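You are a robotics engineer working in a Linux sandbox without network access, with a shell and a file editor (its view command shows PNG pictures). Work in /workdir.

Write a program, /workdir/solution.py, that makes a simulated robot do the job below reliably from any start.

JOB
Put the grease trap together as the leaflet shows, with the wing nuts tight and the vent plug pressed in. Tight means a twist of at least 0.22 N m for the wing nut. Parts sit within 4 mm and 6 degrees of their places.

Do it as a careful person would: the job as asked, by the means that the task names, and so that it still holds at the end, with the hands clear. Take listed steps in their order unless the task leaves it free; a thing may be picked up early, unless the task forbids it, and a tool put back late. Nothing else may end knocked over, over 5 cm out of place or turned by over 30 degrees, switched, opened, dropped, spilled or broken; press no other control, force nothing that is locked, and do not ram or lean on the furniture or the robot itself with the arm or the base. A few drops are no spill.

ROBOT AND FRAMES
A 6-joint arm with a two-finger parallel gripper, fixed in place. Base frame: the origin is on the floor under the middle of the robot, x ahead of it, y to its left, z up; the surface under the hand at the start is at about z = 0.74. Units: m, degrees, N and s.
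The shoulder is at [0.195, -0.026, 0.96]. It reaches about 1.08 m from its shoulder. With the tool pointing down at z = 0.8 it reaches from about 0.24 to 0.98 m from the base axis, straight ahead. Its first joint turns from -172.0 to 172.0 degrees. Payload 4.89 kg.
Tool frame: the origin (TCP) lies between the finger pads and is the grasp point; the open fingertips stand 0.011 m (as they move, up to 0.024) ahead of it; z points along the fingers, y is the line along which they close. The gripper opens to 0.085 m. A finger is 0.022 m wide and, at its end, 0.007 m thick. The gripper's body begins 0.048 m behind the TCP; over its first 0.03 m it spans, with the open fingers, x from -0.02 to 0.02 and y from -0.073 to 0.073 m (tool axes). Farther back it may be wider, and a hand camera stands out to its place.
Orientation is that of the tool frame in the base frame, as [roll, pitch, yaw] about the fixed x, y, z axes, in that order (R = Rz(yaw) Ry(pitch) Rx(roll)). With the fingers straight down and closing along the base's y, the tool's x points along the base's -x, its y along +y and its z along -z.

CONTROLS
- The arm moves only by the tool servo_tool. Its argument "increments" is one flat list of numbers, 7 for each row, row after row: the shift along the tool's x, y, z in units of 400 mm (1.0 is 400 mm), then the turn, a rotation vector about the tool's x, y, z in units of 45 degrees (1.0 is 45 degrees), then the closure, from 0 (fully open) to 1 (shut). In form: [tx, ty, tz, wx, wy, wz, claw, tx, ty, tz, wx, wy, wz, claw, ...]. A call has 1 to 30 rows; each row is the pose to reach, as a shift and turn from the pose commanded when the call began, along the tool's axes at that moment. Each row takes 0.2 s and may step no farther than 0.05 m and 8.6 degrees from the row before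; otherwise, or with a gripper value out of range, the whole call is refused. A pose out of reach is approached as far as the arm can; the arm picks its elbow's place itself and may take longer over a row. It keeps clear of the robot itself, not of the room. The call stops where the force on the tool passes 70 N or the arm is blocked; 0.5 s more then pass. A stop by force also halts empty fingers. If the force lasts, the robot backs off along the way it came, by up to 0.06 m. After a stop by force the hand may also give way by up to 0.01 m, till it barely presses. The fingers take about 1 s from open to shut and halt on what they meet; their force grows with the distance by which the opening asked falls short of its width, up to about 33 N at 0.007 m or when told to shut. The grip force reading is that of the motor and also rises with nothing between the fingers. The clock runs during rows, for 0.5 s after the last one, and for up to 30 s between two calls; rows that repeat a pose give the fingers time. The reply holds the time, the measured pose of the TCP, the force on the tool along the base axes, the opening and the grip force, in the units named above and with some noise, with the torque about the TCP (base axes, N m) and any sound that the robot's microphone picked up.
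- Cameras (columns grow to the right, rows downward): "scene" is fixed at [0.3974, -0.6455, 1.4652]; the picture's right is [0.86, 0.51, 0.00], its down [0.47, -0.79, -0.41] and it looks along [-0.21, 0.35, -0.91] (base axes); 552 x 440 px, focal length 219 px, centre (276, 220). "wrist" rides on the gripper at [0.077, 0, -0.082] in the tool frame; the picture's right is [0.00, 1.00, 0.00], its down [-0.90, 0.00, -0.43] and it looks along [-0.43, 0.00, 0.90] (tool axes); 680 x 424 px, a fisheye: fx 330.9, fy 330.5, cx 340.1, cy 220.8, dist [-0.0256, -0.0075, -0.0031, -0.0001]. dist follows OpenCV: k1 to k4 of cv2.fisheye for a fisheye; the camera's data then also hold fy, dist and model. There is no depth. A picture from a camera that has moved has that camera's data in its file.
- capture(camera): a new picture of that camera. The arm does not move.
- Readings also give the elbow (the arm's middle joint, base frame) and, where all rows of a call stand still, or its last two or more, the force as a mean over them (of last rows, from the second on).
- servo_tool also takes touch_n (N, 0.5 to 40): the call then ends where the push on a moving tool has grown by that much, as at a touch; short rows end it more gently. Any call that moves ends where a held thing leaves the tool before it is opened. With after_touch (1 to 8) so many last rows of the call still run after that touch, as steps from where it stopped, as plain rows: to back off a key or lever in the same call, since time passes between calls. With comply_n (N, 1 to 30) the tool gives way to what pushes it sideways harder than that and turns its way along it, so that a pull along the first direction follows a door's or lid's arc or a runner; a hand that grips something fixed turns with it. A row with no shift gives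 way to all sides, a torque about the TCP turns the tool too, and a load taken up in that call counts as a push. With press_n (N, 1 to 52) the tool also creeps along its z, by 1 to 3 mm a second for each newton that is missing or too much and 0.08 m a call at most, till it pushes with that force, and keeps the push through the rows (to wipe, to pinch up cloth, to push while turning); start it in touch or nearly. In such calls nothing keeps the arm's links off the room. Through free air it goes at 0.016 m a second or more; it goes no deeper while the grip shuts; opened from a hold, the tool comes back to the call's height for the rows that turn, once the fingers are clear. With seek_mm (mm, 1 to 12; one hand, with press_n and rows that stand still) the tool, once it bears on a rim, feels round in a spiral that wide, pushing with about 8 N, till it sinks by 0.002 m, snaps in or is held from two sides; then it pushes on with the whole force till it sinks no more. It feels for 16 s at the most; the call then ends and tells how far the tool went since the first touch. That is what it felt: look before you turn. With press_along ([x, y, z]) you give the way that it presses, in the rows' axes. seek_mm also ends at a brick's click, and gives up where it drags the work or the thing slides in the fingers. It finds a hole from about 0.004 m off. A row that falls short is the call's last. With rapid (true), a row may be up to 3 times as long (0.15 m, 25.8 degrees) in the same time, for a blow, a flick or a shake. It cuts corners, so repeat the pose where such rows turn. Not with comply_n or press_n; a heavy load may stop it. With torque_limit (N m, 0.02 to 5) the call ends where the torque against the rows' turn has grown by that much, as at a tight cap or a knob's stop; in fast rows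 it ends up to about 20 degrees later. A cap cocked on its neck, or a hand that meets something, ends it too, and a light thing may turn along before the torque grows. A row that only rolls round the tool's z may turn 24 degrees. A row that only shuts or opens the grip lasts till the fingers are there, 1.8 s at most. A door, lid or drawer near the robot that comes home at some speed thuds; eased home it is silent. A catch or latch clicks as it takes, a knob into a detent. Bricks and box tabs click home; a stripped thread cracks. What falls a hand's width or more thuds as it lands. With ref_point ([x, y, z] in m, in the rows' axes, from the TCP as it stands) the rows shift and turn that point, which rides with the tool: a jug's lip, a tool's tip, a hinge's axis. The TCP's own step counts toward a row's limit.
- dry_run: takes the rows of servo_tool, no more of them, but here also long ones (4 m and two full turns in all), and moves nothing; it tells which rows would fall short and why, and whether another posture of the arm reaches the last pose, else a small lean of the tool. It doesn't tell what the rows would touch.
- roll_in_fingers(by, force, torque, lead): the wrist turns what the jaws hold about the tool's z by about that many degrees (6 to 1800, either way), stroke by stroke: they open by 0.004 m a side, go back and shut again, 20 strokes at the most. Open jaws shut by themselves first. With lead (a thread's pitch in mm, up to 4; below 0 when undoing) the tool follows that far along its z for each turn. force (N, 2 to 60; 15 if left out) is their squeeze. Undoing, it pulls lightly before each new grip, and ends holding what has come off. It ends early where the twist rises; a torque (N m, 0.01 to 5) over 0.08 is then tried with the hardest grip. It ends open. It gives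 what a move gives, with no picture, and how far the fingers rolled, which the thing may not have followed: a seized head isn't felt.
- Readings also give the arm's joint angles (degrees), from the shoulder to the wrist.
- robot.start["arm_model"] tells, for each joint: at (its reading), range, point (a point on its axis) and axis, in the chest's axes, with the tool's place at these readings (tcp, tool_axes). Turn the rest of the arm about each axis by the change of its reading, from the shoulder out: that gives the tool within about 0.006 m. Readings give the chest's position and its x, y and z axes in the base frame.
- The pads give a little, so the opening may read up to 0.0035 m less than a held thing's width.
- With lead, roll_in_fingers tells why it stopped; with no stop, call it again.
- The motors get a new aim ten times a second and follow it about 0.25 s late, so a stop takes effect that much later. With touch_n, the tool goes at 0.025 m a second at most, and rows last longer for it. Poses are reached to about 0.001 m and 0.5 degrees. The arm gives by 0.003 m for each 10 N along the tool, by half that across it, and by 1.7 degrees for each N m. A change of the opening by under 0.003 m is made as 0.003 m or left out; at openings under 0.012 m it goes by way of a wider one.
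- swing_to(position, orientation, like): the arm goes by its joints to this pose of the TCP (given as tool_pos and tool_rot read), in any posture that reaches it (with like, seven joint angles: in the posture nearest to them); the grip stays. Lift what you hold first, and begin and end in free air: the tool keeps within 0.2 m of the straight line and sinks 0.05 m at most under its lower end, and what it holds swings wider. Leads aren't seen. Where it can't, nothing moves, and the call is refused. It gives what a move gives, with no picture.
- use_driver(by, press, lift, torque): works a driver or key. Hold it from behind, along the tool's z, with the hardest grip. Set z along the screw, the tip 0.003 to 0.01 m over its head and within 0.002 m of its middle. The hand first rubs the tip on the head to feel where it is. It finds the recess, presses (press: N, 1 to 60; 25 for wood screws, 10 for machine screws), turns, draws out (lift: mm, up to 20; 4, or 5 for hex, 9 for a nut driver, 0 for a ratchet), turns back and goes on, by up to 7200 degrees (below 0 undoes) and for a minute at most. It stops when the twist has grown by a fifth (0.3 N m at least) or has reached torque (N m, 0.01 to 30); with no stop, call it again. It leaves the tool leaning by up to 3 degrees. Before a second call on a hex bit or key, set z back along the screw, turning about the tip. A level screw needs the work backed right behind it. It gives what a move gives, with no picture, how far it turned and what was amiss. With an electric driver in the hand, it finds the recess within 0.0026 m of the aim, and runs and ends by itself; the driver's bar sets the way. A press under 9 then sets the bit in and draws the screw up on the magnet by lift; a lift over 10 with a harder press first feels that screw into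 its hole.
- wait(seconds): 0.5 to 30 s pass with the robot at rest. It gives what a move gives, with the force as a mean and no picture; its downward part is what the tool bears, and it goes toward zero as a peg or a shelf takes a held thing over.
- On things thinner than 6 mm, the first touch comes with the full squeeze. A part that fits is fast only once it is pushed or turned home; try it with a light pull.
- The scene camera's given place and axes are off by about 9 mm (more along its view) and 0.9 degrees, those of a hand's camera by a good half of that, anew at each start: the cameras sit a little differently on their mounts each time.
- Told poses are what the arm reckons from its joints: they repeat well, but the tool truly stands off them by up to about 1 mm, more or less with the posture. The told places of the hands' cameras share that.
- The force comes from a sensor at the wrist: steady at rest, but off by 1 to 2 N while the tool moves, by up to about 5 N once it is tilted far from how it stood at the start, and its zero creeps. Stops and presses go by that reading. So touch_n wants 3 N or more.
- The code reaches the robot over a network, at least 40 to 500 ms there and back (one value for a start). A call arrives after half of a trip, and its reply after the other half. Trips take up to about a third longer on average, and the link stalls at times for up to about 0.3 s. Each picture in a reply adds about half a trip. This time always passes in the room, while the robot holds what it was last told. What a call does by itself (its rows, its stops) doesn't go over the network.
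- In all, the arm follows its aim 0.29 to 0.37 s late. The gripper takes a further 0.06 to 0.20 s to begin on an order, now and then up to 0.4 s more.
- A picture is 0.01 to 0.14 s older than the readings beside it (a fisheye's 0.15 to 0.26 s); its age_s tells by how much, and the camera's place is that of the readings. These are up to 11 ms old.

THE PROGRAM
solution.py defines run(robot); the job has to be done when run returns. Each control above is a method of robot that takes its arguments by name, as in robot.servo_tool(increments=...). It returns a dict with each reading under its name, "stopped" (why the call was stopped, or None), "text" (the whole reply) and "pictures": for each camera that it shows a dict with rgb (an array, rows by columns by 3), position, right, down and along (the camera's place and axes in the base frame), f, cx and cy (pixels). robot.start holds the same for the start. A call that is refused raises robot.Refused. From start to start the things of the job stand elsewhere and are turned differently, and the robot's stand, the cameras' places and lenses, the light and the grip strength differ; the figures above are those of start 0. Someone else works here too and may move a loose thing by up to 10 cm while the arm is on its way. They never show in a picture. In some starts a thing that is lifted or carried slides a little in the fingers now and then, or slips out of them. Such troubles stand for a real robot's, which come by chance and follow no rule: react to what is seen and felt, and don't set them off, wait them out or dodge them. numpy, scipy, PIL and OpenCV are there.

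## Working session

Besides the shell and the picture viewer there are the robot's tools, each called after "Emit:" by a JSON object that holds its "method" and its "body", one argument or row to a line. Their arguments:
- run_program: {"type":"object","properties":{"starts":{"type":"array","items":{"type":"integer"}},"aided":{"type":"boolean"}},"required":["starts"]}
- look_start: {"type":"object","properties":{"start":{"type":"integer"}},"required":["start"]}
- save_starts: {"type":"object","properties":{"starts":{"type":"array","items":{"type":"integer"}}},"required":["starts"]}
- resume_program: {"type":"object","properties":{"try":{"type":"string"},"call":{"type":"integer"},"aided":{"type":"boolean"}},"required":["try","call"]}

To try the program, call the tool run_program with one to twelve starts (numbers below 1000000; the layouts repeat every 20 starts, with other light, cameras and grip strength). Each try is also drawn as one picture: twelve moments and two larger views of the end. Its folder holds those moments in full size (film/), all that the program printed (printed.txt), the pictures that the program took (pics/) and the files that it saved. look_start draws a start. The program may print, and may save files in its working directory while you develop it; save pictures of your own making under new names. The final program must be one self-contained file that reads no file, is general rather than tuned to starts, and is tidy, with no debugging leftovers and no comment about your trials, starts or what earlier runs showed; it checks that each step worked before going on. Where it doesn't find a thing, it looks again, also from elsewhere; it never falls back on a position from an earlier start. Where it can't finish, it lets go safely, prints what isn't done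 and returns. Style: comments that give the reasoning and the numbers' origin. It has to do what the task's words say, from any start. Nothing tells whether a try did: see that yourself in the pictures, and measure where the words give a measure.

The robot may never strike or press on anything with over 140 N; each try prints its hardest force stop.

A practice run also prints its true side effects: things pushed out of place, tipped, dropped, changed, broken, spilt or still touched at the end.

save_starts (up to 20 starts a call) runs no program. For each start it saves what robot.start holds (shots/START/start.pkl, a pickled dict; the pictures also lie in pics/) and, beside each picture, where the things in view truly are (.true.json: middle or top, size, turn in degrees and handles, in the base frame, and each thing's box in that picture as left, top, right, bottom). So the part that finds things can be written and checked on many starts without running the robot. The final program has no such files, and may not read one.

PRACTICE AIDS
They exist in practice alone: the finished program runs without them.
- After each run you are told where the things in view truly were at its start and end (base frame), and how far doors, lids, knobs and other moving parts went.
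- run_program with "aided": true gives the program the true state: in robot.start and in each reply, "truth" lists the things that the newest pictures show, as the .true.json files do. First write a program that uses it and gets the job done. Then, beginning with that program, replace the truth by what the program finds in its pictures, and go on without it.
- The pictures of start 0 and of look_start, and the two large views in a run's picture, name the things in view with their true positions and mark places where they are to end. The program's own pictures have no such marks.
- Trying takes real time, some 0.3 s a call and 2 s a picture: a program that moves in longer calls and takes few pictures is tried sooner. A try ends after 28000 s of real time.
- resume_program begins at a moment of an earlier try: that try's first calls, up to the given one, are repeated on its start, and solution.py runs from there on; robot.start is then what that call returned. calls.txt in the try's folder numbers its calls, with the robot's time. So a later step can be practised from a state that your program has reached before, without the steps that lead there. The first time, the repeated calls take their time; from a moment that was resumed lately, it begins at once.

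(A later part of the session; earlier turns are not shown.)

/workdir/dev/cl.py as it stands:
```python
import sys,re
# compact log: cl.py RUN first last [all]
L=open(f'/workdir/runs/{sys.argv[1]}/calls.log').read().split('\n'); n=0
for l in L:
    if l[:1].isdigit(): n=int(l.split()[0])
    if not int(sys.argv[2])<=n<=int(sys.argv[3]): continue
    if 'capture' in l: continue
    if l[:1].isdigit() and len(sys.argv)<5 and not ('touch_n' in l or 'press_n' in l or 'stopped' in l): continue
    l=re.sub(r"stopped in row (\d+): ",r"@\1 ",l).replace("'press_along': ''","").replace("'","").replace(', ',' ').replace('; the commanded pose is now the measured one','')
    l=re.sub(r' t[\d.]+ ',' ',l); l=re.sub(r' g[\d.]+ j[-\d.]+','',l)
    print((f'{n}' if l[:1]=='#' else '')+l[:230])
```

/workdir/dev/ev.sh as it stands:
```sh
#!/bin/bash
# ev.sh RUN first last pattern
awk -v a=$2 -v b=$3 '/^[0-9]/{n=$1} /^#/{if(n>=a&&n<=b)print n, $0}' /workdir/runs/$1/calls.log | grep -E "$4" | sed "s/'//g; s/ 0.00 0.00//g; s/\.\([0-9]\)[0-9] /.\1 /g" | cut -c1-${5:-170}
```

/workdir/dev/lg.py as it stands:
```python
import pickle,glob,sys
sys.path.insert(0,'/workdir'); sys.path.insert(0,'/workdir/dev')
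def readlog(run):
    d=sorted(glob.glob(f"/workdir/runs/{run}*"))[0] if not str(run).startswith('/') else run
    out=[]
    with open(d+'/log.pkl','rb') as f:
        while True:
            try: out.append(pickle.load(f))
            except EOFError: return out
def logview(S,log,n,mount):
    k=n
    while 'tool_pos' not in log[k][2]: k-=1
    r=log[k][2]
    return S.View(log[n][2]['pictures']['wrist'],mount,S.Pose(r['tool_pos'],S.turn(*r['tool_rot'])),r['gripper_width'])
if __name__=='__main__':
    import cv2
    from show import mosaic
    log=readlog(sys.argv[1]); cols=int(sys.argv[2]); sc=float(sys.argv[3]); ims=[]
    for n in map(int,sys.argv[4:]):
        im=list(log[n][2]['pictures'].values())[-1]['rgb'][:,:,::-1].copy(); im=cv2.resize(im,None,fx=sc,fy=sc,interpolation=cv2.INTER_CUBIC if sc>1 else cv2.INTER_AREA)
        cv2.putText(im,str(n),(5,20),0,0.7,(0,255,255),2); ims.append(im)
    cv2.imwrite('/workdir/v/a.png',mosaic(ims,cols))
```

```bash
cd /workdir/dev; ./ev.sh 016_start44 150 500 "TROUBLE|aside|tight|gripped|down|sought" 240 | tail -40
```

```text
153 # gripped [-0.0 -0.1 -0.2 | 0.0 0.9 0.00] 0.85
161 # down 0 [-0.5 -0.4 25.3 | 0.0 0.0 0.12]
162 # sought [-0.9 -0.5 0.3 | 0.1 -0.7 1.54]
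173 # gripped [-0.0 -0.2 0.0 | 0.0 -0.0 -0.00] 0.84
181 # down 0 [0.4 0.1 0.0 | -0.0 -0.0 0.07]
196 # gripped [-0.0 -0.1 -0.3 | 0.00] 0.74
204 # down 0 [0.3 -0.4 -0.3 | 0.0 -0.0 -0.08]
232 # tight 0.360 idle 0.020
243 # gripped [-0.0 -0.0 -0.2 | -0.0 0.0 -0.00] 0.71
251 # down 0 [-0.5 -0.6 -0.6 | 0.0 -0.1 -0.11]
278 # tight 0.360 idle 0.020
287 # TROUBLE the fingers met something on the way down to the wing nut
297 # TROUBLE the fingers met something on the way down to the wing nut
308 # gripped [0.0 -0.1 1.3 | 0.00] 0.71
318 # down 0 [0.1 0.2 1.7 | 0.0 0.2 -0.05]
345 # tight 0.320 idle 0.020
356 # gripped [0.0 0.1 0.4 | 0.00] 0.68
364 # down 0 [-0.9 -0.2 7.2 | 0.1 0.1 -0.16]
365 # sought [-1.3 0.1 0.3 | 0.3 -0.6 -0.06]
392 # tight 0.360 idle 0.020
401 # gripped [-0.0 -0.1 -0.2 | -0.00] 0.8
409 # down 0 [-0.6 0.1 4.3 | 0.2 0.2 0.04]
410 # sought [-2.6 0.3 2.4 | -1.0 -1.7 0.14]
```

```bash
cd /workdir/dev; python lg.py 016_start51 2 1 344 346 348 355; python cl.py 016_start44 280 308 a | cut -c1-330
```

```text
280 r16  p[0.4942 -0.0233 0.9579] [-179.9 0.0 121.5] F[-0.04 -1.26 0.27] M0.0 w0.0853 
281# matches wing nut [([524.5 -72.6 752.5 | 0.00 0.00 30.97] (0.69) 70) ([524.0 -72.4 747.8 | 92.49 -0.05 30.76] (0.5) 58) ([525.3 -74.8 747.9 | 128.73 0.43 31.60] (0.88) 56) ([524.7 -74.1 750.3 | 134.50 -0.15 32.73] (0.88) 56)]
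282 r17  p[0.4952 -0.0939 0.9039] [180.0 -0.1 -148.4] F[0.55 -0.73 0.31] M0.03 w0.0853 
283# matches wing nut [([523.9 -71.3 755.5 | 0.00 0.00 31.50] (0.79) 143) ([525.3 -75.1 747.4 | 128.72 -0.38 32.35] (0.52) 114) ([524.8 -74.1 751.2 | 137.07 0.09 32.12] (0.53) 113)]
283# plan wing nut cost 3.6 tilt 0 j6 -57
283# plan wing nut cost 3.6 tilt 0 j6 -57
284 r10  p[0.524 -0.0715 0.8051] [180.0 0.0 -148.4] F[0.42 -0.59 0.07] M0.02 w0.0299 
285# near [523.9 -71.3 755.5 | 0.00 0.00 31.50] [523.3 -71.2 755.5 | 0.00 0.00 31.59] 0 0 0.79 76
286 r3  p[0.524 -0.0715 0.8051] [180.0 -0.1 -148.4] F[0.21 -0.57 0.3] M0.02 w0.0299 
287 r12 {touch_n: 5} p[0.5237 -0.0713 0.7772] [-179.9 -0.1 -148.4] F[0.6 -0.4 2.0] M0.02 w0.0299 @12 TOUCH
287# TROUBLE the fingers met something on the way down to the wing nut
288 r17  p[0.5236 -0.0717 0.9297] [180.0 0.0 -148.4] F[-0.2 -0.7 0.3] M0.0 w0.0299 
288# plan wing nut cost 6.6 tilt 0 j6 123
289 r17  p[0.4936 -0.0218 0.9573] [-179.9 0.1 121.4] F[0.38 -0.81 -0.22] M0.01 w0.0853 
290# matches wing nut [([524.4 -73.8 751.9 | 0.00 0.00 32.15] (0.79) 70) ([524.6 -73.6 747.6 | 94.06 -0.07 30.54] (0.43) 58) ([525.5 -75.4 747.7 | 129.45 0.42 31.94] (0.86) 56) ([525.4 -74.9 750.4 | 139.03 -0.03 31.96] (0.82) 56)]
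291 r17  p[0.4946 -0.0945 0.9044] [179.7 0.1 -148.8] F[0.72 -0.9 0.03] M0.03 w0.0853 
292# matches wing nut [([523.7 -71.6 756.1 | 0.00 0.00 31.10] (0.76) 143) ([525.5 -75.4 747.8 | 129.09 -0.37 32.16] (0.54) 114) ([525.0 -74.2 752.0 | 138.38 0.04 31.62] (0.55) 114)]
292# plan wing nut cost 6.6 tilt 0 j6 124
292# plan wing nut cost 6.6 tilt 0 j6 124
293 r30  p[0.5236 -0.0716 0.8835] [-179.7 0.3 31.0] F[0.6 -0.7 0.9] M0.01 w0.0296 
294 r5  p[0.5237 -0.0718 0.8054] [-179.7 0.2 31.0] F[0.68 -0.65 0.25] M0.04 w0.0296 
295# near [523.7 -71.6 756.1 | 0.00 0.00 31.10] [523.9 -72.0 755.3 | 0.00 0.00 -148.91] 0 0 0.86 76
296 r3  p[0.5237 -0.0718 0.8054] [-179.7 0.2 31.0] F[0.44 -0.6 0.75] M0.03 w0.0296 
297 r12 {touch_n: 5} p[0.524 -0.0718 0.7772] [-179.8 0.3 31.0] F[0.1 -0.7 2.2] M0.02 w0.0296 @12 TOUCH
297# TROUBLE the fingers met something on the way down to the wing nut
298 r17  p[0.5234 -0.0717 0.9296] [-179.9 0.1 31.0] F[0.5 -1.3 -0.2] M-0.02 w0.0296 
298# plan wing nut cost 14.0 tilt 30 j6 -41
299 r17  p[0.494 -0.0225 0.9573] [179.9 -0.1 121.1] F[0.53 -0.8 -0.33] M0.0 w0.0847 
300# matches wing nut [([524.1 -73.2 752.4 | 0.00 0.00 32.94] (0.69) 70) ([524.7 -72.6 747.3 | 92.63 -0.02 29.54] (0.45) 58) ([525.5 -74.8 747.9 | 128.44 -0.30 31.66] (0.86) 56) ([525.1 -74.2 750.1 | 135.23 -0.17 31.68] (0.86) 56)]
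301 r17  p[0.4947 -0.0933 0.9043] [180.0 0.1 -149.0] F[0.78 -0.43 -0.25] M0.01 w0.0847 
302# matches wing nut [([523.9 -71.5 755.3 | 0.00 0.00 32.06] (0.78) 148) ([525.7 -75.1 747.4 | 126.99 -0.36 32.78] (0.54) 114) ([525.3 -74.3 750.7 | 137.33 -0.10 31.67] (0.56) 113)]
302# plan wing nut cost 13.7 tilt 30 j6 -42
302# plan wing nut cost 13.7 tilt 30 j6 -42
303 r14  p[0.5309 -0.0667 0.8024] [179.8 -30.0 -147.9] F[-0.13 -0.43 0.0] M-0.01 w0.0299 
304# near [523.9 -71.5 755.3 | 0.00 0.00 32.06] [523.3 -71.5 755.5 | 0.00 0.00 31.76] 0 0 0.94 80
305 r3  p[0.5309 -0.0667 0.8024] [179.8 -30.0 -147.9] F[-0.48 -0.28 0.36] M-0.02 w0.0299 
306 r12 {touch_n: 5} p[0.5308 -0.0665 0.773] [179.8 -30.0 -147.9] F[-0.3 1.0 0.7] M-0.02 w0.0296 @12 TOUCH
307 r2  p[0.5309 -0.0666 0.7731] [179.8 -30.0 -147.9] F[0.21 -0.07 0.33] M0.04 w0.0133 
308#   in hand 0.71 34
308# gripped [0.0 -0.1 1.3 | 0.00 0.00 0.00] 0.71
```

View /workdir/v/a.png

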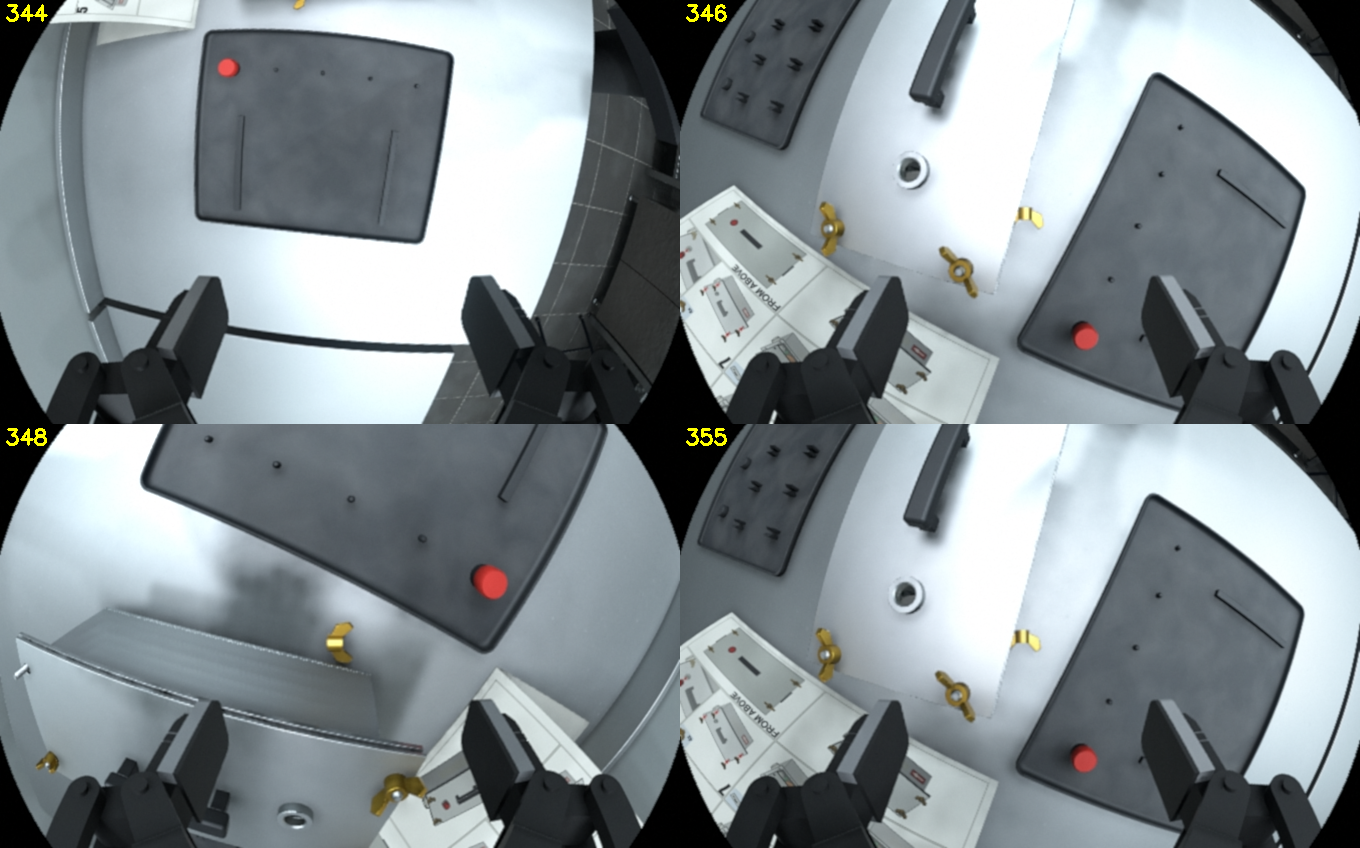

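```bash
cd /workdir/runs; ls | wc -l; for r in $(ls -d */ | tr -d /); do f=$r/calls.log; [ -f $f ] || continue; awk -v r=$r '/^# (plan|matches|feel)/{if($2=="plan"){part=$3" "$4}} /^# gripped/{g=last; gp=lp} /^[0-9]+ t/{last=$2; lp=$0; sub(/.*p\[/,"",lp); sub(/\].*/,"",lp)} /left the tool/{s=$0; sub(/.*heard/,"heard",s); if(s !~ /^heard/) s=""; print r, $1, part, "grip", g, "at", gp, "-> slip", $2, lp, substr(s,1,12)}' $f; done
```

```text
79
010_start2 325 wing nut grip  at  -> slip t859.1 0.3996, 0.4111, 0.9281 
011_start4 81 strainer basket grip t229.2 at 0.5198, -0.5361, 0.8377 -> slip t232.0 0.5202, -0.5364, 0.8576 
011_start4 # strainer basket grip t229.2 at 0.5198, -0.5361, 0.8377 -> slip TROUBLE 0.5202, -0.5364, 0.8576 
011_start6 124 outlet pipe grip t329.2 at 0.7342, 0.2192, 0.8335 -> slip t333.5 0.7324, 0.2221, 0.9951 
011_start6 # outlet pipe grip t329.2 at 0.7342, 0.2192, 0.8335 -> slip TROUBLE 0.7324, 0.2221, 0.9951 
011_start8 23 yellow baffle grip t62.5 at 0.699, -0.3955, 0.8431 -> slip t64.5 0.6986, -0.3957, 0.8631 
011_start8 # yellow baffle grip t62.5 at 0.699, -0.3955, 0.8431 -> slip TROUBLE 0.6986, -0.3957, 0.8631 
012_start33 51 green baffle grip t123.1 at 0.4426, -0.6333, 0.841 -> slip t126.9 0.4426, -0.633, 0.9853 
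012_start33 # green baffle grip t123.1 at 0.4426, -0.6333, 0.841 -> slip TROUBLE 0.4426, -0.633, 0.9853 
012_start33 125 strainer basket grip t271.5 at 0.3231, -0.5486, 0.839 -> slip t275.4 0.3301, -0.5438, 0.9999 heard: thud 
012_start33 # strainer basket grip t271.5 at 0.3231, -0.5486, 0.839 -> slip TROUBLE 0.3301, -0.5438, 0.9999 
012_start33 136 strainer basket grip t294.7 at 0.3152, -0.5461, 0.8393 -> slip t297.1 0.3151, -0.5459, 0.8584 
012_start33 # strainer basket grip t294.7 at 0.3152, -0.5461, 0.8393 -> slip TROUBLE 0.3151, -0.5459, 0.8584 
013_start22 630 wing nut grip t1528.5 at 0.3177, 0.844, 0.8059 -> slip t1619.1 0.6666, 0.2867, 0.8569 
013_start22 # wing nut grip t1528.5 at 0.3177, 0.844, 0.8059 -> slip TROUBLE!! 0.6666, 0.2867, 0.8569 
016_start51 190 wing nut grip t491.0 at 0.2717, 0.5979, 0.7739 -> slip t496.7 0.4474, 0.6166, 0.9335 heard: thud 
016_start51 # wing nut grip t491.0 at 0.2717, 0.5979, 0.7739 -> slip TROUBLE 0.4474, 0.6166, 0.9335 
016_start53 50 green baffle grip t117.9 at 0.4428, -0.6347, 0.8412 -> slip t138.2 0.6729, -0.4839, 0.8881 
```

```bash
cd /workdir/dev; cat p1_geom.py
```

```text
import copy
from itertools import combinations, product

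import cv2
import numpy as np
from scipy.fft import fft2, ifft2, next_fast_len
from scipy.ndimage import map_coordinates
from scipy.optimize import least_squares
from scipy.spatial.transform import Rotation

MM = 0.001
UP = np.array([0.0, 0.0, 1.0])


# ----------------------------------------------------------------------------------------------
# Poses and shapes
# ----------------------------------------------------------------------------------------------

def turn(x=0.0, y=0.0, z=0.0):
    """Rotation matrix from degrees about the fixed x, y and z axes, in that order."""
    return Rotation.from_euler("xyz", [x, y, z], degrees=True).as_matrix()


def spin(vector):
    """Rotation matrix from a rotation vector in radians."""
    return cv2.Rodrigues(np.asarray(vector, float))[0]


def spin_of(matrix):
    return Rotation.from_matrix(matrix).as_rotvec()


def wrap(angle, period=360.0):
    return (angle + period / 2) % period - period / 2


def unit(vector):
    return vector / (np.linalg.norm(vector, axis=-1, keepdims=True) + 1e-12)


class Pose:
    """A place and an orientation. a * b chains two poses; pose(points) maps points out of it."""

    def __init__(self, p=(0, 0, 0), R=None):
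        self.p = np.array(p, float)
        self.R = np.eye(3) if R is None else np.array(R, float)

    def __call__(self, points):
        return np.asarray(points, float) @ self.R.T + self.p

    def __mul__(self, other):
        return Pose(self(other.p), self.R @ other.R)

    def inverse(self):
        return Pose(-self.p @ self.R, self.R.T)

    def shifted(self, by):
        return Pose(self.p + by, self.R)

    def raised(self, by):
        return self.shifted(UP * by)

    def turned(self, degrees):
        """Turned about its own z."""
        return Pose(self.p, self.R @ turn(z=degrees))

    def at_height(self, z):
        return Pose([self.p[0], self.p[1], z], self.R)

    @property
    def yaw(self):
        return np.degrees(np.arctan2(self.R[1, 0], self.R[0, 0]))

    @property
    def tilt(self):
        return np.degrees(np.arccos(np.clip(self.R[2, 2], -1, 1)))


def upright(p, yaw=0.0):
    return Pose(p, turn(z=yaw))


def box(x, y, z):
    """Corners of a box, from (low, high) in mm along each axis."""
    return np.array([(a, b, c) for a in x for b in y for c in z], float) * MM


def drum(radius, z, sides=24):
    """Corners of an upright cylinder, from its radius and (low, high) in mm."""
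    a = np.arange(sides) * 2 * np.pi / sides
    return np.array([(radius * np.cos(t), radius * np.sin(t), h) for h in z for t in a]) * MM


class Edges:
    """Points along edges, with their directions. Outlines run counter-clockwise seen from above;
    sign is +1 where the outside is the brighter side, -1 where it is darker, 0 where it may be either."""

    def __init__(self, points, along, sign):
        self.points, self.along = np.reshape(points, (-1, 3)), np.reshape(along, (-1, 3))
        self.sign = np.broadcast_to(sign, len(self.points)).astype(float)

    def __add__(self, other):
        return Edges(np.vstack([self.points, other.points]), np.vstack([self.along, other.along]),
                     np.r_[self.sign, other.sign])

    def where(self, keep):
        return Edges(self.points[keep], self.along[keep], self.sign[keep])


NO_EDGES = Edges([], [], 0)


def line(a, b, sign, step):
    count = max(1, int(round(np.linalg.norm(b - a) / step)))
    share = (np.arange(count) + 0.5) / count
    return Edges(a + share[:, None] * (b - a), np.tile(unit(b - a), (count, 1)), sign)


def rectangle(half_x, half_y, z, sign, step=4):
    corners = np.array([(half_x, -half_y, z), (half_x, half_y, z), (-half_x, half_y, z), (-half_x, -half_y, z)]) * MM
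    return sum((line(corners[i - 1], corners[i], sign, step * MM) for i in range(4)), NO_EDGES)


def circle(x, y, z, radius, sign, count=32):
    a = np.arange(count) * 2 * np.pi / count
    points = np.c_[x + radius * np.cos(a), y + radius * np.sin(a), np.full(count, z)] * MM
    return Edges(points, np.c_[-np.sin(a), np.cos(a), 0 * a], sign)


def blocked(eye, points, boxes, margin):
    """Whether the sight line from eye to each point passes through one of the axis-parallel boxes."""
    ray = points - eye
    ray = np.where(np.abs(ray) < 1e-9, 1e-9, ray)
    hit = np.zeros(len(points), bool)
    for corners in boxes:
        a, b = (corners.min(0) - margin - eye) / ray, (corners.max(0) + margin - eye) / ray
        enter, leave = np.minimum(a, b).max(1), np.maximum(a, b).min(1)
        hit |= (enter < leave) & (enter < 1) & (leave > 0)
    return hit


# ----------------------------------------------------------------------------------------------
# The hand and the arm's reach
# ----------------------------------------------------------------------------------------------

FULL_OPENING = 0.085
HAND_CAMERA = np.array([0.077, 0.0, -0.082])       # place and axis in the tool frame, from the data sheet
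CAMERA_AXIS = np.array([-0.43, 0.0, 0.903])
FINGERS_DOWN = np.diag([-1.0, 1.0, -1.0])


def hand_rotation(yaw, pitch=0.0):
    """Fingers down, with the hand camera looking toward yaw; at a pitch of -25 it looks straight down."""
    return turn(y=-pitch, z=yaw) @ FINGERS_DOWN


def hand_yaw(R):
    return np.degrees(np.arctan2(-R[0, 1], R[1, 1]))


def finger_reach(opening):
    """How far the fingertips stand ahead of the TCP. They swing on 57 mm links, which gives
    the data sheet's 11 mm when open and 24 mm when shut."""
    return np.sqrt(0.0572 ** 2 - (opening / 2 - 0.0049) ** 2) - 0.0328


def pinch(point, width, yaw, pitch):
    """The tool's pose for a grip of that width on the point, which comes to lie 7 mm up the pads."""
    R = hand_rotation(yaw, pitch)
    return Pose(point - R[:, 2] * (finger_reach(width) - 7 * MM), R)


def finger_boxes(opening):
    """Pads, finger backs and knuckles as boxes in the tool frame."""
    y, tip = opening / 2 / MM, finger_reach(opening) / MM
    one = [box((-11, 11), (y, y + 7.5), (tip - 38, tip)),
           box((-8, 8), (y + 7, y + 13), (tip - 38, tip - 16)),
           box((-19, 19), (y - 1, y + 18), (tip - 62, tip - 37)),
           box((-14, 14), (y + 10, y + 33), (tip - 62, tip - 30)),
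           box((-20, 20), (min(y - 1, 12), max(y + 33, 65)), (-100, -36 - 0.1 * y))]
    return one + [corners * [1, -1, 1] for corners in one]


def hand_points(opening):
    """Points along the hand's outer edges, 6 mm apart: fingers, round body, the block on its back, camera."""
    points = [drum(39, np.arange(-150, -60, 10))]
    for corners in finger_boxes(opening) + [box((-60, -30), (-22, 22), (-120, -70)), box((30, 104), (-25, 25), (-125, -66))]:
        points.append(corners)
        points += [line(a, b, 0, 6 * MM).points for a, b in combinations(corners, 2) if (a != b).sum() == 1]
    return np.vstack(points)


def gap(points, pose, corners):
    """The least distance from the points to the block under a thing's top (negative inside it)."""
    local = pose.inverse()(points)
    out = np.maximum(local - corners.max(0), (corners.min(0) - local) * [1, 1, 0] - UP)
    return (np.linalg.norm(np.maximum(out, 0), axis=1) + np.minimum(out.max(1), 0)).min()


# The arm, from its model: the first joint's axis at shoulder height, the wrist's offsets and,
# a little short of the 0.817 m of the straight arm, the farthest that the wrist is asked to go.
SHOULDER = np.array([0.06, 0.0, 0.96])
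WRIST_BACK, WRIST_SIDE, WRIST_OUT = 0.242, 0.134, 0.100
WRIST_GIRTH = 0.065      # how far the housings stand out around the wrist's joints
STRETCH = 0.803
WRIST_RANGE = 168      # the last joint stops at 175 degrees


def wrist_joints(hand):
    """For a pose of the tool: the places of the wrist's three bends, from the hand inward, and the arm's heading."""
    first = hand([0, 0, -WRIST_BACK])
    x, y, _ = first - SHOULDER
    heading = np.arctan2(y, x) - np.arcsin(min(1.0, WRIST_SIDE / np.hypot(x, y)))
    left = np.array([-np.sin(heading), np.cos(heading), 0])
    second = first - WRIST_OUT * unit(np.cross(hand.R[:, 2], left))
    return np.array([first, second, second - WRIST_SIDE * left]), np.degrees(heading)


def posture(hand):
    """For a pose of the tool: how far the arm is stretched, its heading, and the last joint's angle."""
    (first, second, third), heading = wrist_joints(hand)
    x, y, _ = (first - second) @ hand.R
    return np.linalg.norm(third - SHOULDER), heading, np.degrees(np.arctan2(y, -x))


def wrist_angle(hand):
    return posture(hand)[2]


def within_reach(hand):
    """The pose, drawn in toward the robot as far as need be."""
    for _ in range(3):
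        stretch, heading, _ = posture(hand)
        hand = hand.shifted(turn(z=heading) @ [min(0.0, STRETCH - stretch), 0, 0])
    return hand


def viewpoint(target, distance, yaw, pitch):
    """A pose from which the hand camera looks at the target, with the yaw eased off the wrist's stop."""
    for _ in range(2):
        R = hand_rotation(yaw, pitch)
        hand = Pose(target - R @ (HAND_CAMERA + distance * CAMERA_AXIS), R)
        angle = wrist_angle(hand)
        yaw += angle - np.clip(angle, 5 - WRIST_RANGE, WRIST_RANGE - 5)
    return hand
```

```bash
cd /workdir/dev; cat p2_view.py p2b_search.py; grep "^# tank " /workdir/runs/016_start51/calls.log | cut -c1-200; cat x3.py; cat build.sh
```

```text
# ----------------------------------------------------------------------------------------------
# Pictures
# ----------------------------------------------------------------------------------------------

# Middle hue and half width of each paint, in degrees, after white balance.
HUES = {"red": (0, 11), "orange": (21, 11), "yellow": (44, 12), "brass": (43, 16), "green": (138, 35),
        "blue": (219, 20)}


class View:
    """One picture with its camera. mount is the hand camera's correction (shift and rotation vector
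    in its own axes); all of that camera's views share the one array."""

    def __init__(self, picture, mount=None, tool=None, opening=FULL_OPENING):
        self.picture, self.tool, self.screens = picture, tool, finger_boxes(opening)
        self.mount = np.zeros(6) if mount is None else mount
        u, _, vt = np.linalg.svd(np.stack([picture["right"], picture["down"], picture["along"]], 1))
        self.told = Pose(picture["position"], u @ vt)
        self.fisheye = picture.get("model") == "fisheye"
        self.focal = np.array([picture["f"], picture.get("fy", picture["f"])])
        self.centre = np.array([picture["cx"], picture["cy"]]) - 0.5
        self.size = np.array(picture["rgb"].shape[1::-1])
        self.channels = {}

    @property
    def camera(self):
        return self.told * Pose(self.mount[:3], spin(self.mount[3:]))

    def bend(self, angle):
        k, a2 = self.picture["dist"], angle * angle
        return angle * (1 + a2 * (k[0] + a2 * (k[1] + a2 * (k[2] + a2 * k[3]))))

    def project(self, points):
        q = self.camera.inverse()(points)
        if self.fisheye:
            r = np.hypot(q[..., 0], q[..., 1]) + 1e-12
            scale = self.bend(np.minimum(np.arctan2(r, q[..., 2]), 1.5)) / r
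        else:
            scale = 1 / np.maximum(q[..., 2], 1e-3)
        return q[..., :2] * scale[..., None] * self.focal + self.centre

    def rays(self, pixels):
        q = (np.reshape(pixels, (-1, 2)) - self.centre) / self.focal
        if not self.fisheye:
            return unit(np.c_[q, np.ones(len(q))]) @ self.camera.R.T
        r = np.linalg.norm(q, axis=1)
        angle = r.copy()
        for _ in range(6):
            angle += r - self.bend(angle)
        return np.c_[unit(q) * np.sin(angle)[:, None], np.cos(angle)] @ self.camera.R.T

    def on_level(self, pixels, z):
        """Where the pixels' sight lines meet the level z."""
        eye, rays = self.camera.p, self.rays(pixels)
        return eye + rays * ((z - eye[2]) / np.minimum(rays[:, 2], -1e-3))[:, None]

    def shows(self, points, margin=1.5 * MM):
        """Whether points lie in the picture (the fisheye's is a disc) and aren't behind the fingers."""
        pixels = self.project(points)
        inside = ((pixels > 3) & (pixels < self.size - 4)).all(1)
        if self.fisheye:
            inside &= np.linalg.norm(pixels - self.centre, axis=1) < 0.47 * self.size[0]
        if self.tool is not None:
            back = self.tool.inverse()
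            inside &= ~blocked(back(self.camera.p), back(points), self.screens, margin)
        return inside

    def behind(self, screens):
        """This view, less what lies behind these boxes in the tool frame, in place of the fingers."""
        view = copy.copy(self)
        view.screens = screens
        return view

    def balanced(self):
        """The picture without its colour cast. Most of the room is grey, so the median tint is the cast."""
        if "rgb" not in self.channels:
            rgb = cv2.GaussianBlur(self.picture["rgb"].astype(np.float32), (0, 0), 0.7)
            mid = rgb[(rgb.min(2) > 35) & (rgb.max(2) < 235)]
            tint = np.median(mid / mid.mean(1, keepdims=True), 0) if len(mid) > 100 else np.ones(3)
            self.channels["rgb"] = (rgb / tint).astype(np.float32)
        return self.channels["rgb"]

    def channel(self, name):
        """The brightness for "grey"; for a paint's name, how strongly each pixel is coloured with it.
        That strength mixes linearly in the blur, so its steepest step lies on the true contour."""
        if name not in self.channels:
            if name == "grey":
                image = cv2.GaussianBlur(self.picture["rgb"].astype(np.float32).mean(2), (0, 0), 0.6)
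            else:
                hue, saturation, value = cv2.split(cv2.cvtColor(self.balanced(), cv2.COLOR_RGB2HSV))
                middle, width = HUES[name]
                near = np.clip((1.5 * width - np.abs(wrap(hue - middle))) / (0.5 * width), 0, 1)
                image = near * saturation * value
            self.channels[name] = image.astype(np.float32)
        return self.channels[name]


def silhouette(eye, pose, solids, step):
    """The outer contour of a union of convex solids as it is seen from eye, in the thing's own frame."""
    eye = pose.inverse()(eye)
    ahead = unit(np.vstack(solids).mean(0) - eye)
    right = unit(np.cross(ahead, np.eye(3)[np.argmin(np.abs(ahead))]))
    frame = np.stack([right, np.cross(right, ahead)], 1)

    def flat(points):
        return ((points - eye) @ frame / np.maximum((points - eye) @ ahead, 1e-3)[:, None] * 1000).astype(np.float32)

    orders = [cv2.convexHull(flat(s), returnPoints=False)[:, 0] for s in solids]
    hulls = [flat(s)[order] for s, order in zip(solids, orders)]
    contour = NO_EDGES
    for i, (solid, order) in enumerate(zip(solids, orders)):
        edges = sum((line(solid[a], solid[b], -1, step) for a, b in zip(np.roll(order, 1), order)), NO_EDGES)
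        for j, hull in enumerate(hulls):
            if j != i:
                edges = edges.where([cv2.pointPolygonTest(hull, (float(u), float(v)), True) < -2
                                     for u, v in flat(edges.points)])
        contour += edges
    return contour


class Trace:
    """A model's edges in one view, each matched with the steepest step within reach pixels across it."""

    def __init__(self, view, pose, edges, channel, reach):
        self.view = view
        edges = edges.where(view.shows(pose(edges.points)))
        self.edges = edges
        points = pose(edges.points)
        at = view.project(points)
        along = unit(view.project(points + 1e-4 * edges.along @ pose.R.T) - at)
        self.across = np.c_[-along[:, 1], along[:, 0]]
        offsets = np.arange(-reach - 1, reach + 1.01, 0.5)
        grid = (at[:, None, None] + offsets[None, :, None, None] * self.across[:, None, None]
                + np.array([-1, 0, 1])[None, None, :, None] * along[:, None, None])
        profile = map_coordinates(view.channel(channel), [grid[..., 1], grid[..., 0]], order=1, mode="nearest").mean(2)
        slope, offsets = profile[:, 2:] - profile[:, :-2], offsets[1:-1]
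        slope = np.where(edges.sign[:, None] == 0, np.abs(slope), slope * edges.sign[:, None])
        peak = np.zeros_like(slope)
        peak[:, 1:-1] = (slope[:, 1:-1] >= slope[:, :-2]) & (slope[:, 1:-1] > slope[:, 2:])
        # The root and the fall-off let a fair step near the model win over a glaring one farther off.
        merit = peak * np.sqrt(np.maximum(slope, 0)) * (1 - 0.5 * (offsets / (reach + 1)) ** 2)
        k, i = np.clip(merit.argmax(1), 1, len(offsets) - 2), np.arange(len(at))
        before, top, after = slope[i, k - 1], slope[i, k], slope[i, k + 1]
        shift = np.clip(0.25 * (before - after) / np.minimum(before - 2 * top + after, -1e-6), -0.5, 0.5)
        self.found = at + (offsets[k] + shift)[:, None] * self.across
        self.weight = np.clip((top - 2.0) / 4.0, 0, 1) * peak[i, k]      # steps under 2 grey levels are grain

    def misses(self, pose):
        return ((self.view.project(pose(self.edges.points)) - self.found) * self.across).sum(1)


class Fit:
    """A fitted pose. support is the share of the visible edge points that lie on an edge of the picture."""

    def __init__(self, pose, traces, agree):
        self.pose, self.traces = pose, traces
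        self.count = sum(len(a) for a in agree)
        self.support = sum(a.sum() for a in agree) / max(self.count, 1)


def fit_edges(views, thing, pose, leeway, reaches, calibrate=False):
    """Moves a thing's model till its edges lie on those in the pictures (robust Gauss-Newton).
    leeway: how far it may be off along and about its own x, y, z (mm, degrees). reaches: the search
    width in pixels of each round. With calibrate, the hand camera's mount is fitted as well."""
    mount = views[0].mount
    start = mount.copy()
    # The seventh unknown is the blur's bias: it moves every edge toward its dark side by part of a pixel.
    scale = np.r_[np.array(leeway[:3]) * MM, np.radians(leeway[3:]), 0.3]
    if calibrate:
        scale = np.r_[scale, [8 * MM] * 3, [np.radians(0.9)] * 3]      # the data sheet's mount errors
    free = np.flatnonzero(scale)
    x = np.zeros(len(scale))

    def placed(x):
        if calibrate:
            mount[:] = x[7:] * scale[7:] + start
        return pose * Pose(x[:3] * scale[:3], spin(x[3:6] * scale[3:6]))

    def misses(x):
        now = placed(x)
        return np.concatenate([t.misses(now) + t.edges.sign * x[6] * -scale[6] for t in traces])

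    for reach in reaches:
        now = placed(x)
        traces = [Trace(view, now, edges, channel, reach) for view in views
                  for edges, channel in thing.outlines(view, now)]
        weight = np.concatenate([t.weight for t in traces])
        for _ in range(4):
            miss = misses(x)
            slopes = np.stack([(misses(x + 1e-3 * np.eye(len(x))[k]) - miss) / 1e-3 for k in free], 1)
            # Neighbouring points share their errors, so each counts as if it were good to 1 pixel only.
            w = weight / (1 + (miss / max(0.5, reach / 4)) ** 2)
            x[free] -= np.linalg.solve(slopes.T * w @ slopes + np.eye(len(free)), slopes.T * w @ miss + x[free])
    agree = (np.abs(misses(x)) < 1.0) & (weight > 0.2)
    return Fit(placed(x), traces, np.split(agree, np.cumsum([len(t.weight) for t in traces])[:-1]))


def edge_field(views, grid, z, channel, power):
    """The direction in which a channel rises, as complex numbers on a level grid, averaged over the
    views. Only what truly lies at that level falls on the same cell in all of them. With power 2
    the angle is doubled, which makes a step up and a step down count alike."""
    points = np.dstack([grid, np.full(grid.shape[:2], z)])
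    total, count = 0, 0
    for view in views:
        pixels = view.project(points).astype(np.float32)
        image = cv2.GaussianBlur(cv2.remap(view.channel(channel), pixels, None, cv2.INTER_LINEAR), (0, 0), 0.8)
        slope = (cv2.Sobel(image, -1, 1, 0) + 1j * cv2.Sobel(image, -1, 0, 1)) / 8
        seen = view.shows(points[::3, ::3].reshape(-1, 3), 5 * MM).reshape(points[::3, ::3].shape[:2])
        seen = cv2.resize(seen.astype(np.float32), slope.shape, interpolation=cv2.INTER_LINEAR) > 0.99
        total, count = total + seen * (slope / (np.abs(slope) + 2.5)) ** power, count + seen
    return (total / np.maximum(count, min(2, len(views)))).astype(np.complex64)


def candidates(views, thing, middle, span, most):
    """The upright poses, within span of middle and at its level, whose cues match the views best."""
    size = np.abs(thing.corners[:, :2]).max()
    cell = np.clip(size / 12, 1.5 * MM, 3 * MM)
    n = next_fast_len(int(2 * (span + size) / cell))
    steps = (np.arange(n) - n // 2) * cell
    grid = np.dstack(np.meshgrid(steps, steps)) + middle[:2]
    groups = []
    for edges, channel in thing.cues:
        for z, power in {(p[2], 1 if s else 2) for p, s in zip(edges.points, edges.sign)}:
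            part = edges.where((edges.points[:, 2] == z) & ((edges.sign == 0) == (power == 2)))
            outward = (part.along[:, 1] - 1j * part.along[:, 0]) * np.where(part.sign, part.sign, 1)
            field = fft2(edge_field(views, grid, middle[2] + z, channel, power))
            groups.append((field, (part.points[:, 0] + 1j * part.points[:, 1]) / cell, outward, power))
    best, best_yaw = np.full((n, n), -np.inf), np.zeros((n, n))
    for yaw in np.arange(0, max(thing.period, 1), np.degrees(1.5 * cell / size)):
        turned, spectrum = np.exp(1j * np.radians(yaw)), 0
        for field, places, outward, power in groups:
            kernel = np.zeros((n, n), np.complex64)
            at = np.round(places * turned)
            np.add.at(kernel, (at.imag.astype(int), at.real.astype(int)), (outward * turned) ** power)
            spectrum = spectrum + field * np.conj(fft2(kernel))
        score = ifft2(spectrum).real / sum(len(group[1]) for group in groups)
        best_yaw[score > best] = yaw
        best = np.maximum(best, score)
    best[np.linalg.norm(grid - middle[:2], axis=2) > span] = 0
    found = []
    while len(found) < most and best.max() > 0.15:
        peak = np.unravel_index(best.argmax(), best.shape)
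        found.append(upright([*grid[peak], middle[2]], best_yaw[peak]))
        best[np.linalg.norm(grid - grid[peak], axis=2) < max(0.5 * size, 15 * MM)] = 0
    return found
# tank above ('[432.5 476.5 858.7 | 0.00 0.00 57.67]', (1.0), 196)
# tank [435.4 476.2 853.0 | 0.00 0.00 57.67] 0.98 916 [(-0.00147), (0.00406), (0.00693), (0.01003), (-0.00336), (-0.00017)]

_main = run
def run(robot):
    tank = [t for t in robot.start['truth'] if 'tank' in t['name']][0]['centre']
    rng = np.random.default_rng(int(abs(tank[0] * 1000 + tank[1] * 7000))); job = Job(robot); arm, bench = job.arm, job.bench
    bench.survey(); n = 0
    for part, seat in STEPS:
        try:
            n += part is NUT
            if part is NUT and n > 1: continue
            if part in (OUTLET, INLET, PLUG):
                pose, grasp, _ = job.approach(part, seat)
                opening = 2 * part.size + 16 * MM; pts = hand_points(opening); obs = bench.obstacles(pose.p, but=pose)
                hand = min((pinch(pose(UP * (part.grip_z + (0.004 if part is NUT else 0))), 2 * part.size, pose.yaw + y, 30) for y in (range(90, 450, part.period) if part.period else range(0, 360, 30))), key=lambda h: awkward(h, pts, obs))
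                arm.travel(hand.at_height(0.95), LEANING, opening); job.shut_on(part, hand, opening, 0.003); held = arm.pose.inverse() * pose
                lidtray = np.r_[job.lid_at.p[:2], TRAY] if part in (NUT, PLUG) else None
                spot = np.r_[pose.p[:2], TRAY]
                spot = spot + (lidtray - spot) * (0.25 if part is PLUG else 0) if part in (NUT, PLUG) else spot + (bench.spare - spot) * 0.25
                obs = bench.obstacles(spot, but=pose); ways = []
                for y in range(0, 360, 20):
                    R = hand_rotation(y, -35); c = Pose(R=R)(held(part.corners)); d = Pose(spot - [*c.mean(0)[:2], c[:, 2].min()], R)
                    ways.append((awkward(d, pts, obs) + rng.uniform(0, 60), d))
                down = min(ways, key=lambda w: w[0])[1]
                arm.move(arm.aim.raised(0.02), step=0.005); arm.travel(down.at_height(0.95), LEANING); arm.lower(down.p[2] - 0.005); arm.grip(opening); arm.move(arm.aim.at_height(LEANING))
                bench.forget(part, pose); bench.places[part].insert(0, upright(spot + UP * 0.03))
                _say('LAID', part.name, _ps(down * held))
            if part is LID: job.lid_at = bench.places[LID][0]
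            if part is NUT:
                pose, grasp, ts = job.approach(part, seat); job.take(part, pose, grasp); job.put(ts); _say('NUT ON')
            else:
                job.install(part, seat)
        except Trouble as e:
            _say('TROUBLE!!', e); job.recover()
            if part not in (NUT, PLUG): break
    job.finish(); arm.look()
#!/bin/bash
cd /workdir/dev; cat p1_geom.py p2_view.py p2b_search.py p3_things.py p4_arm.py p5_find.py p6_job.py $1 dbg.py > ../solution.py; python3 -m py_compile ../solution.py; python3 -m pyflakes ../solution.py 2>/dev/null
```

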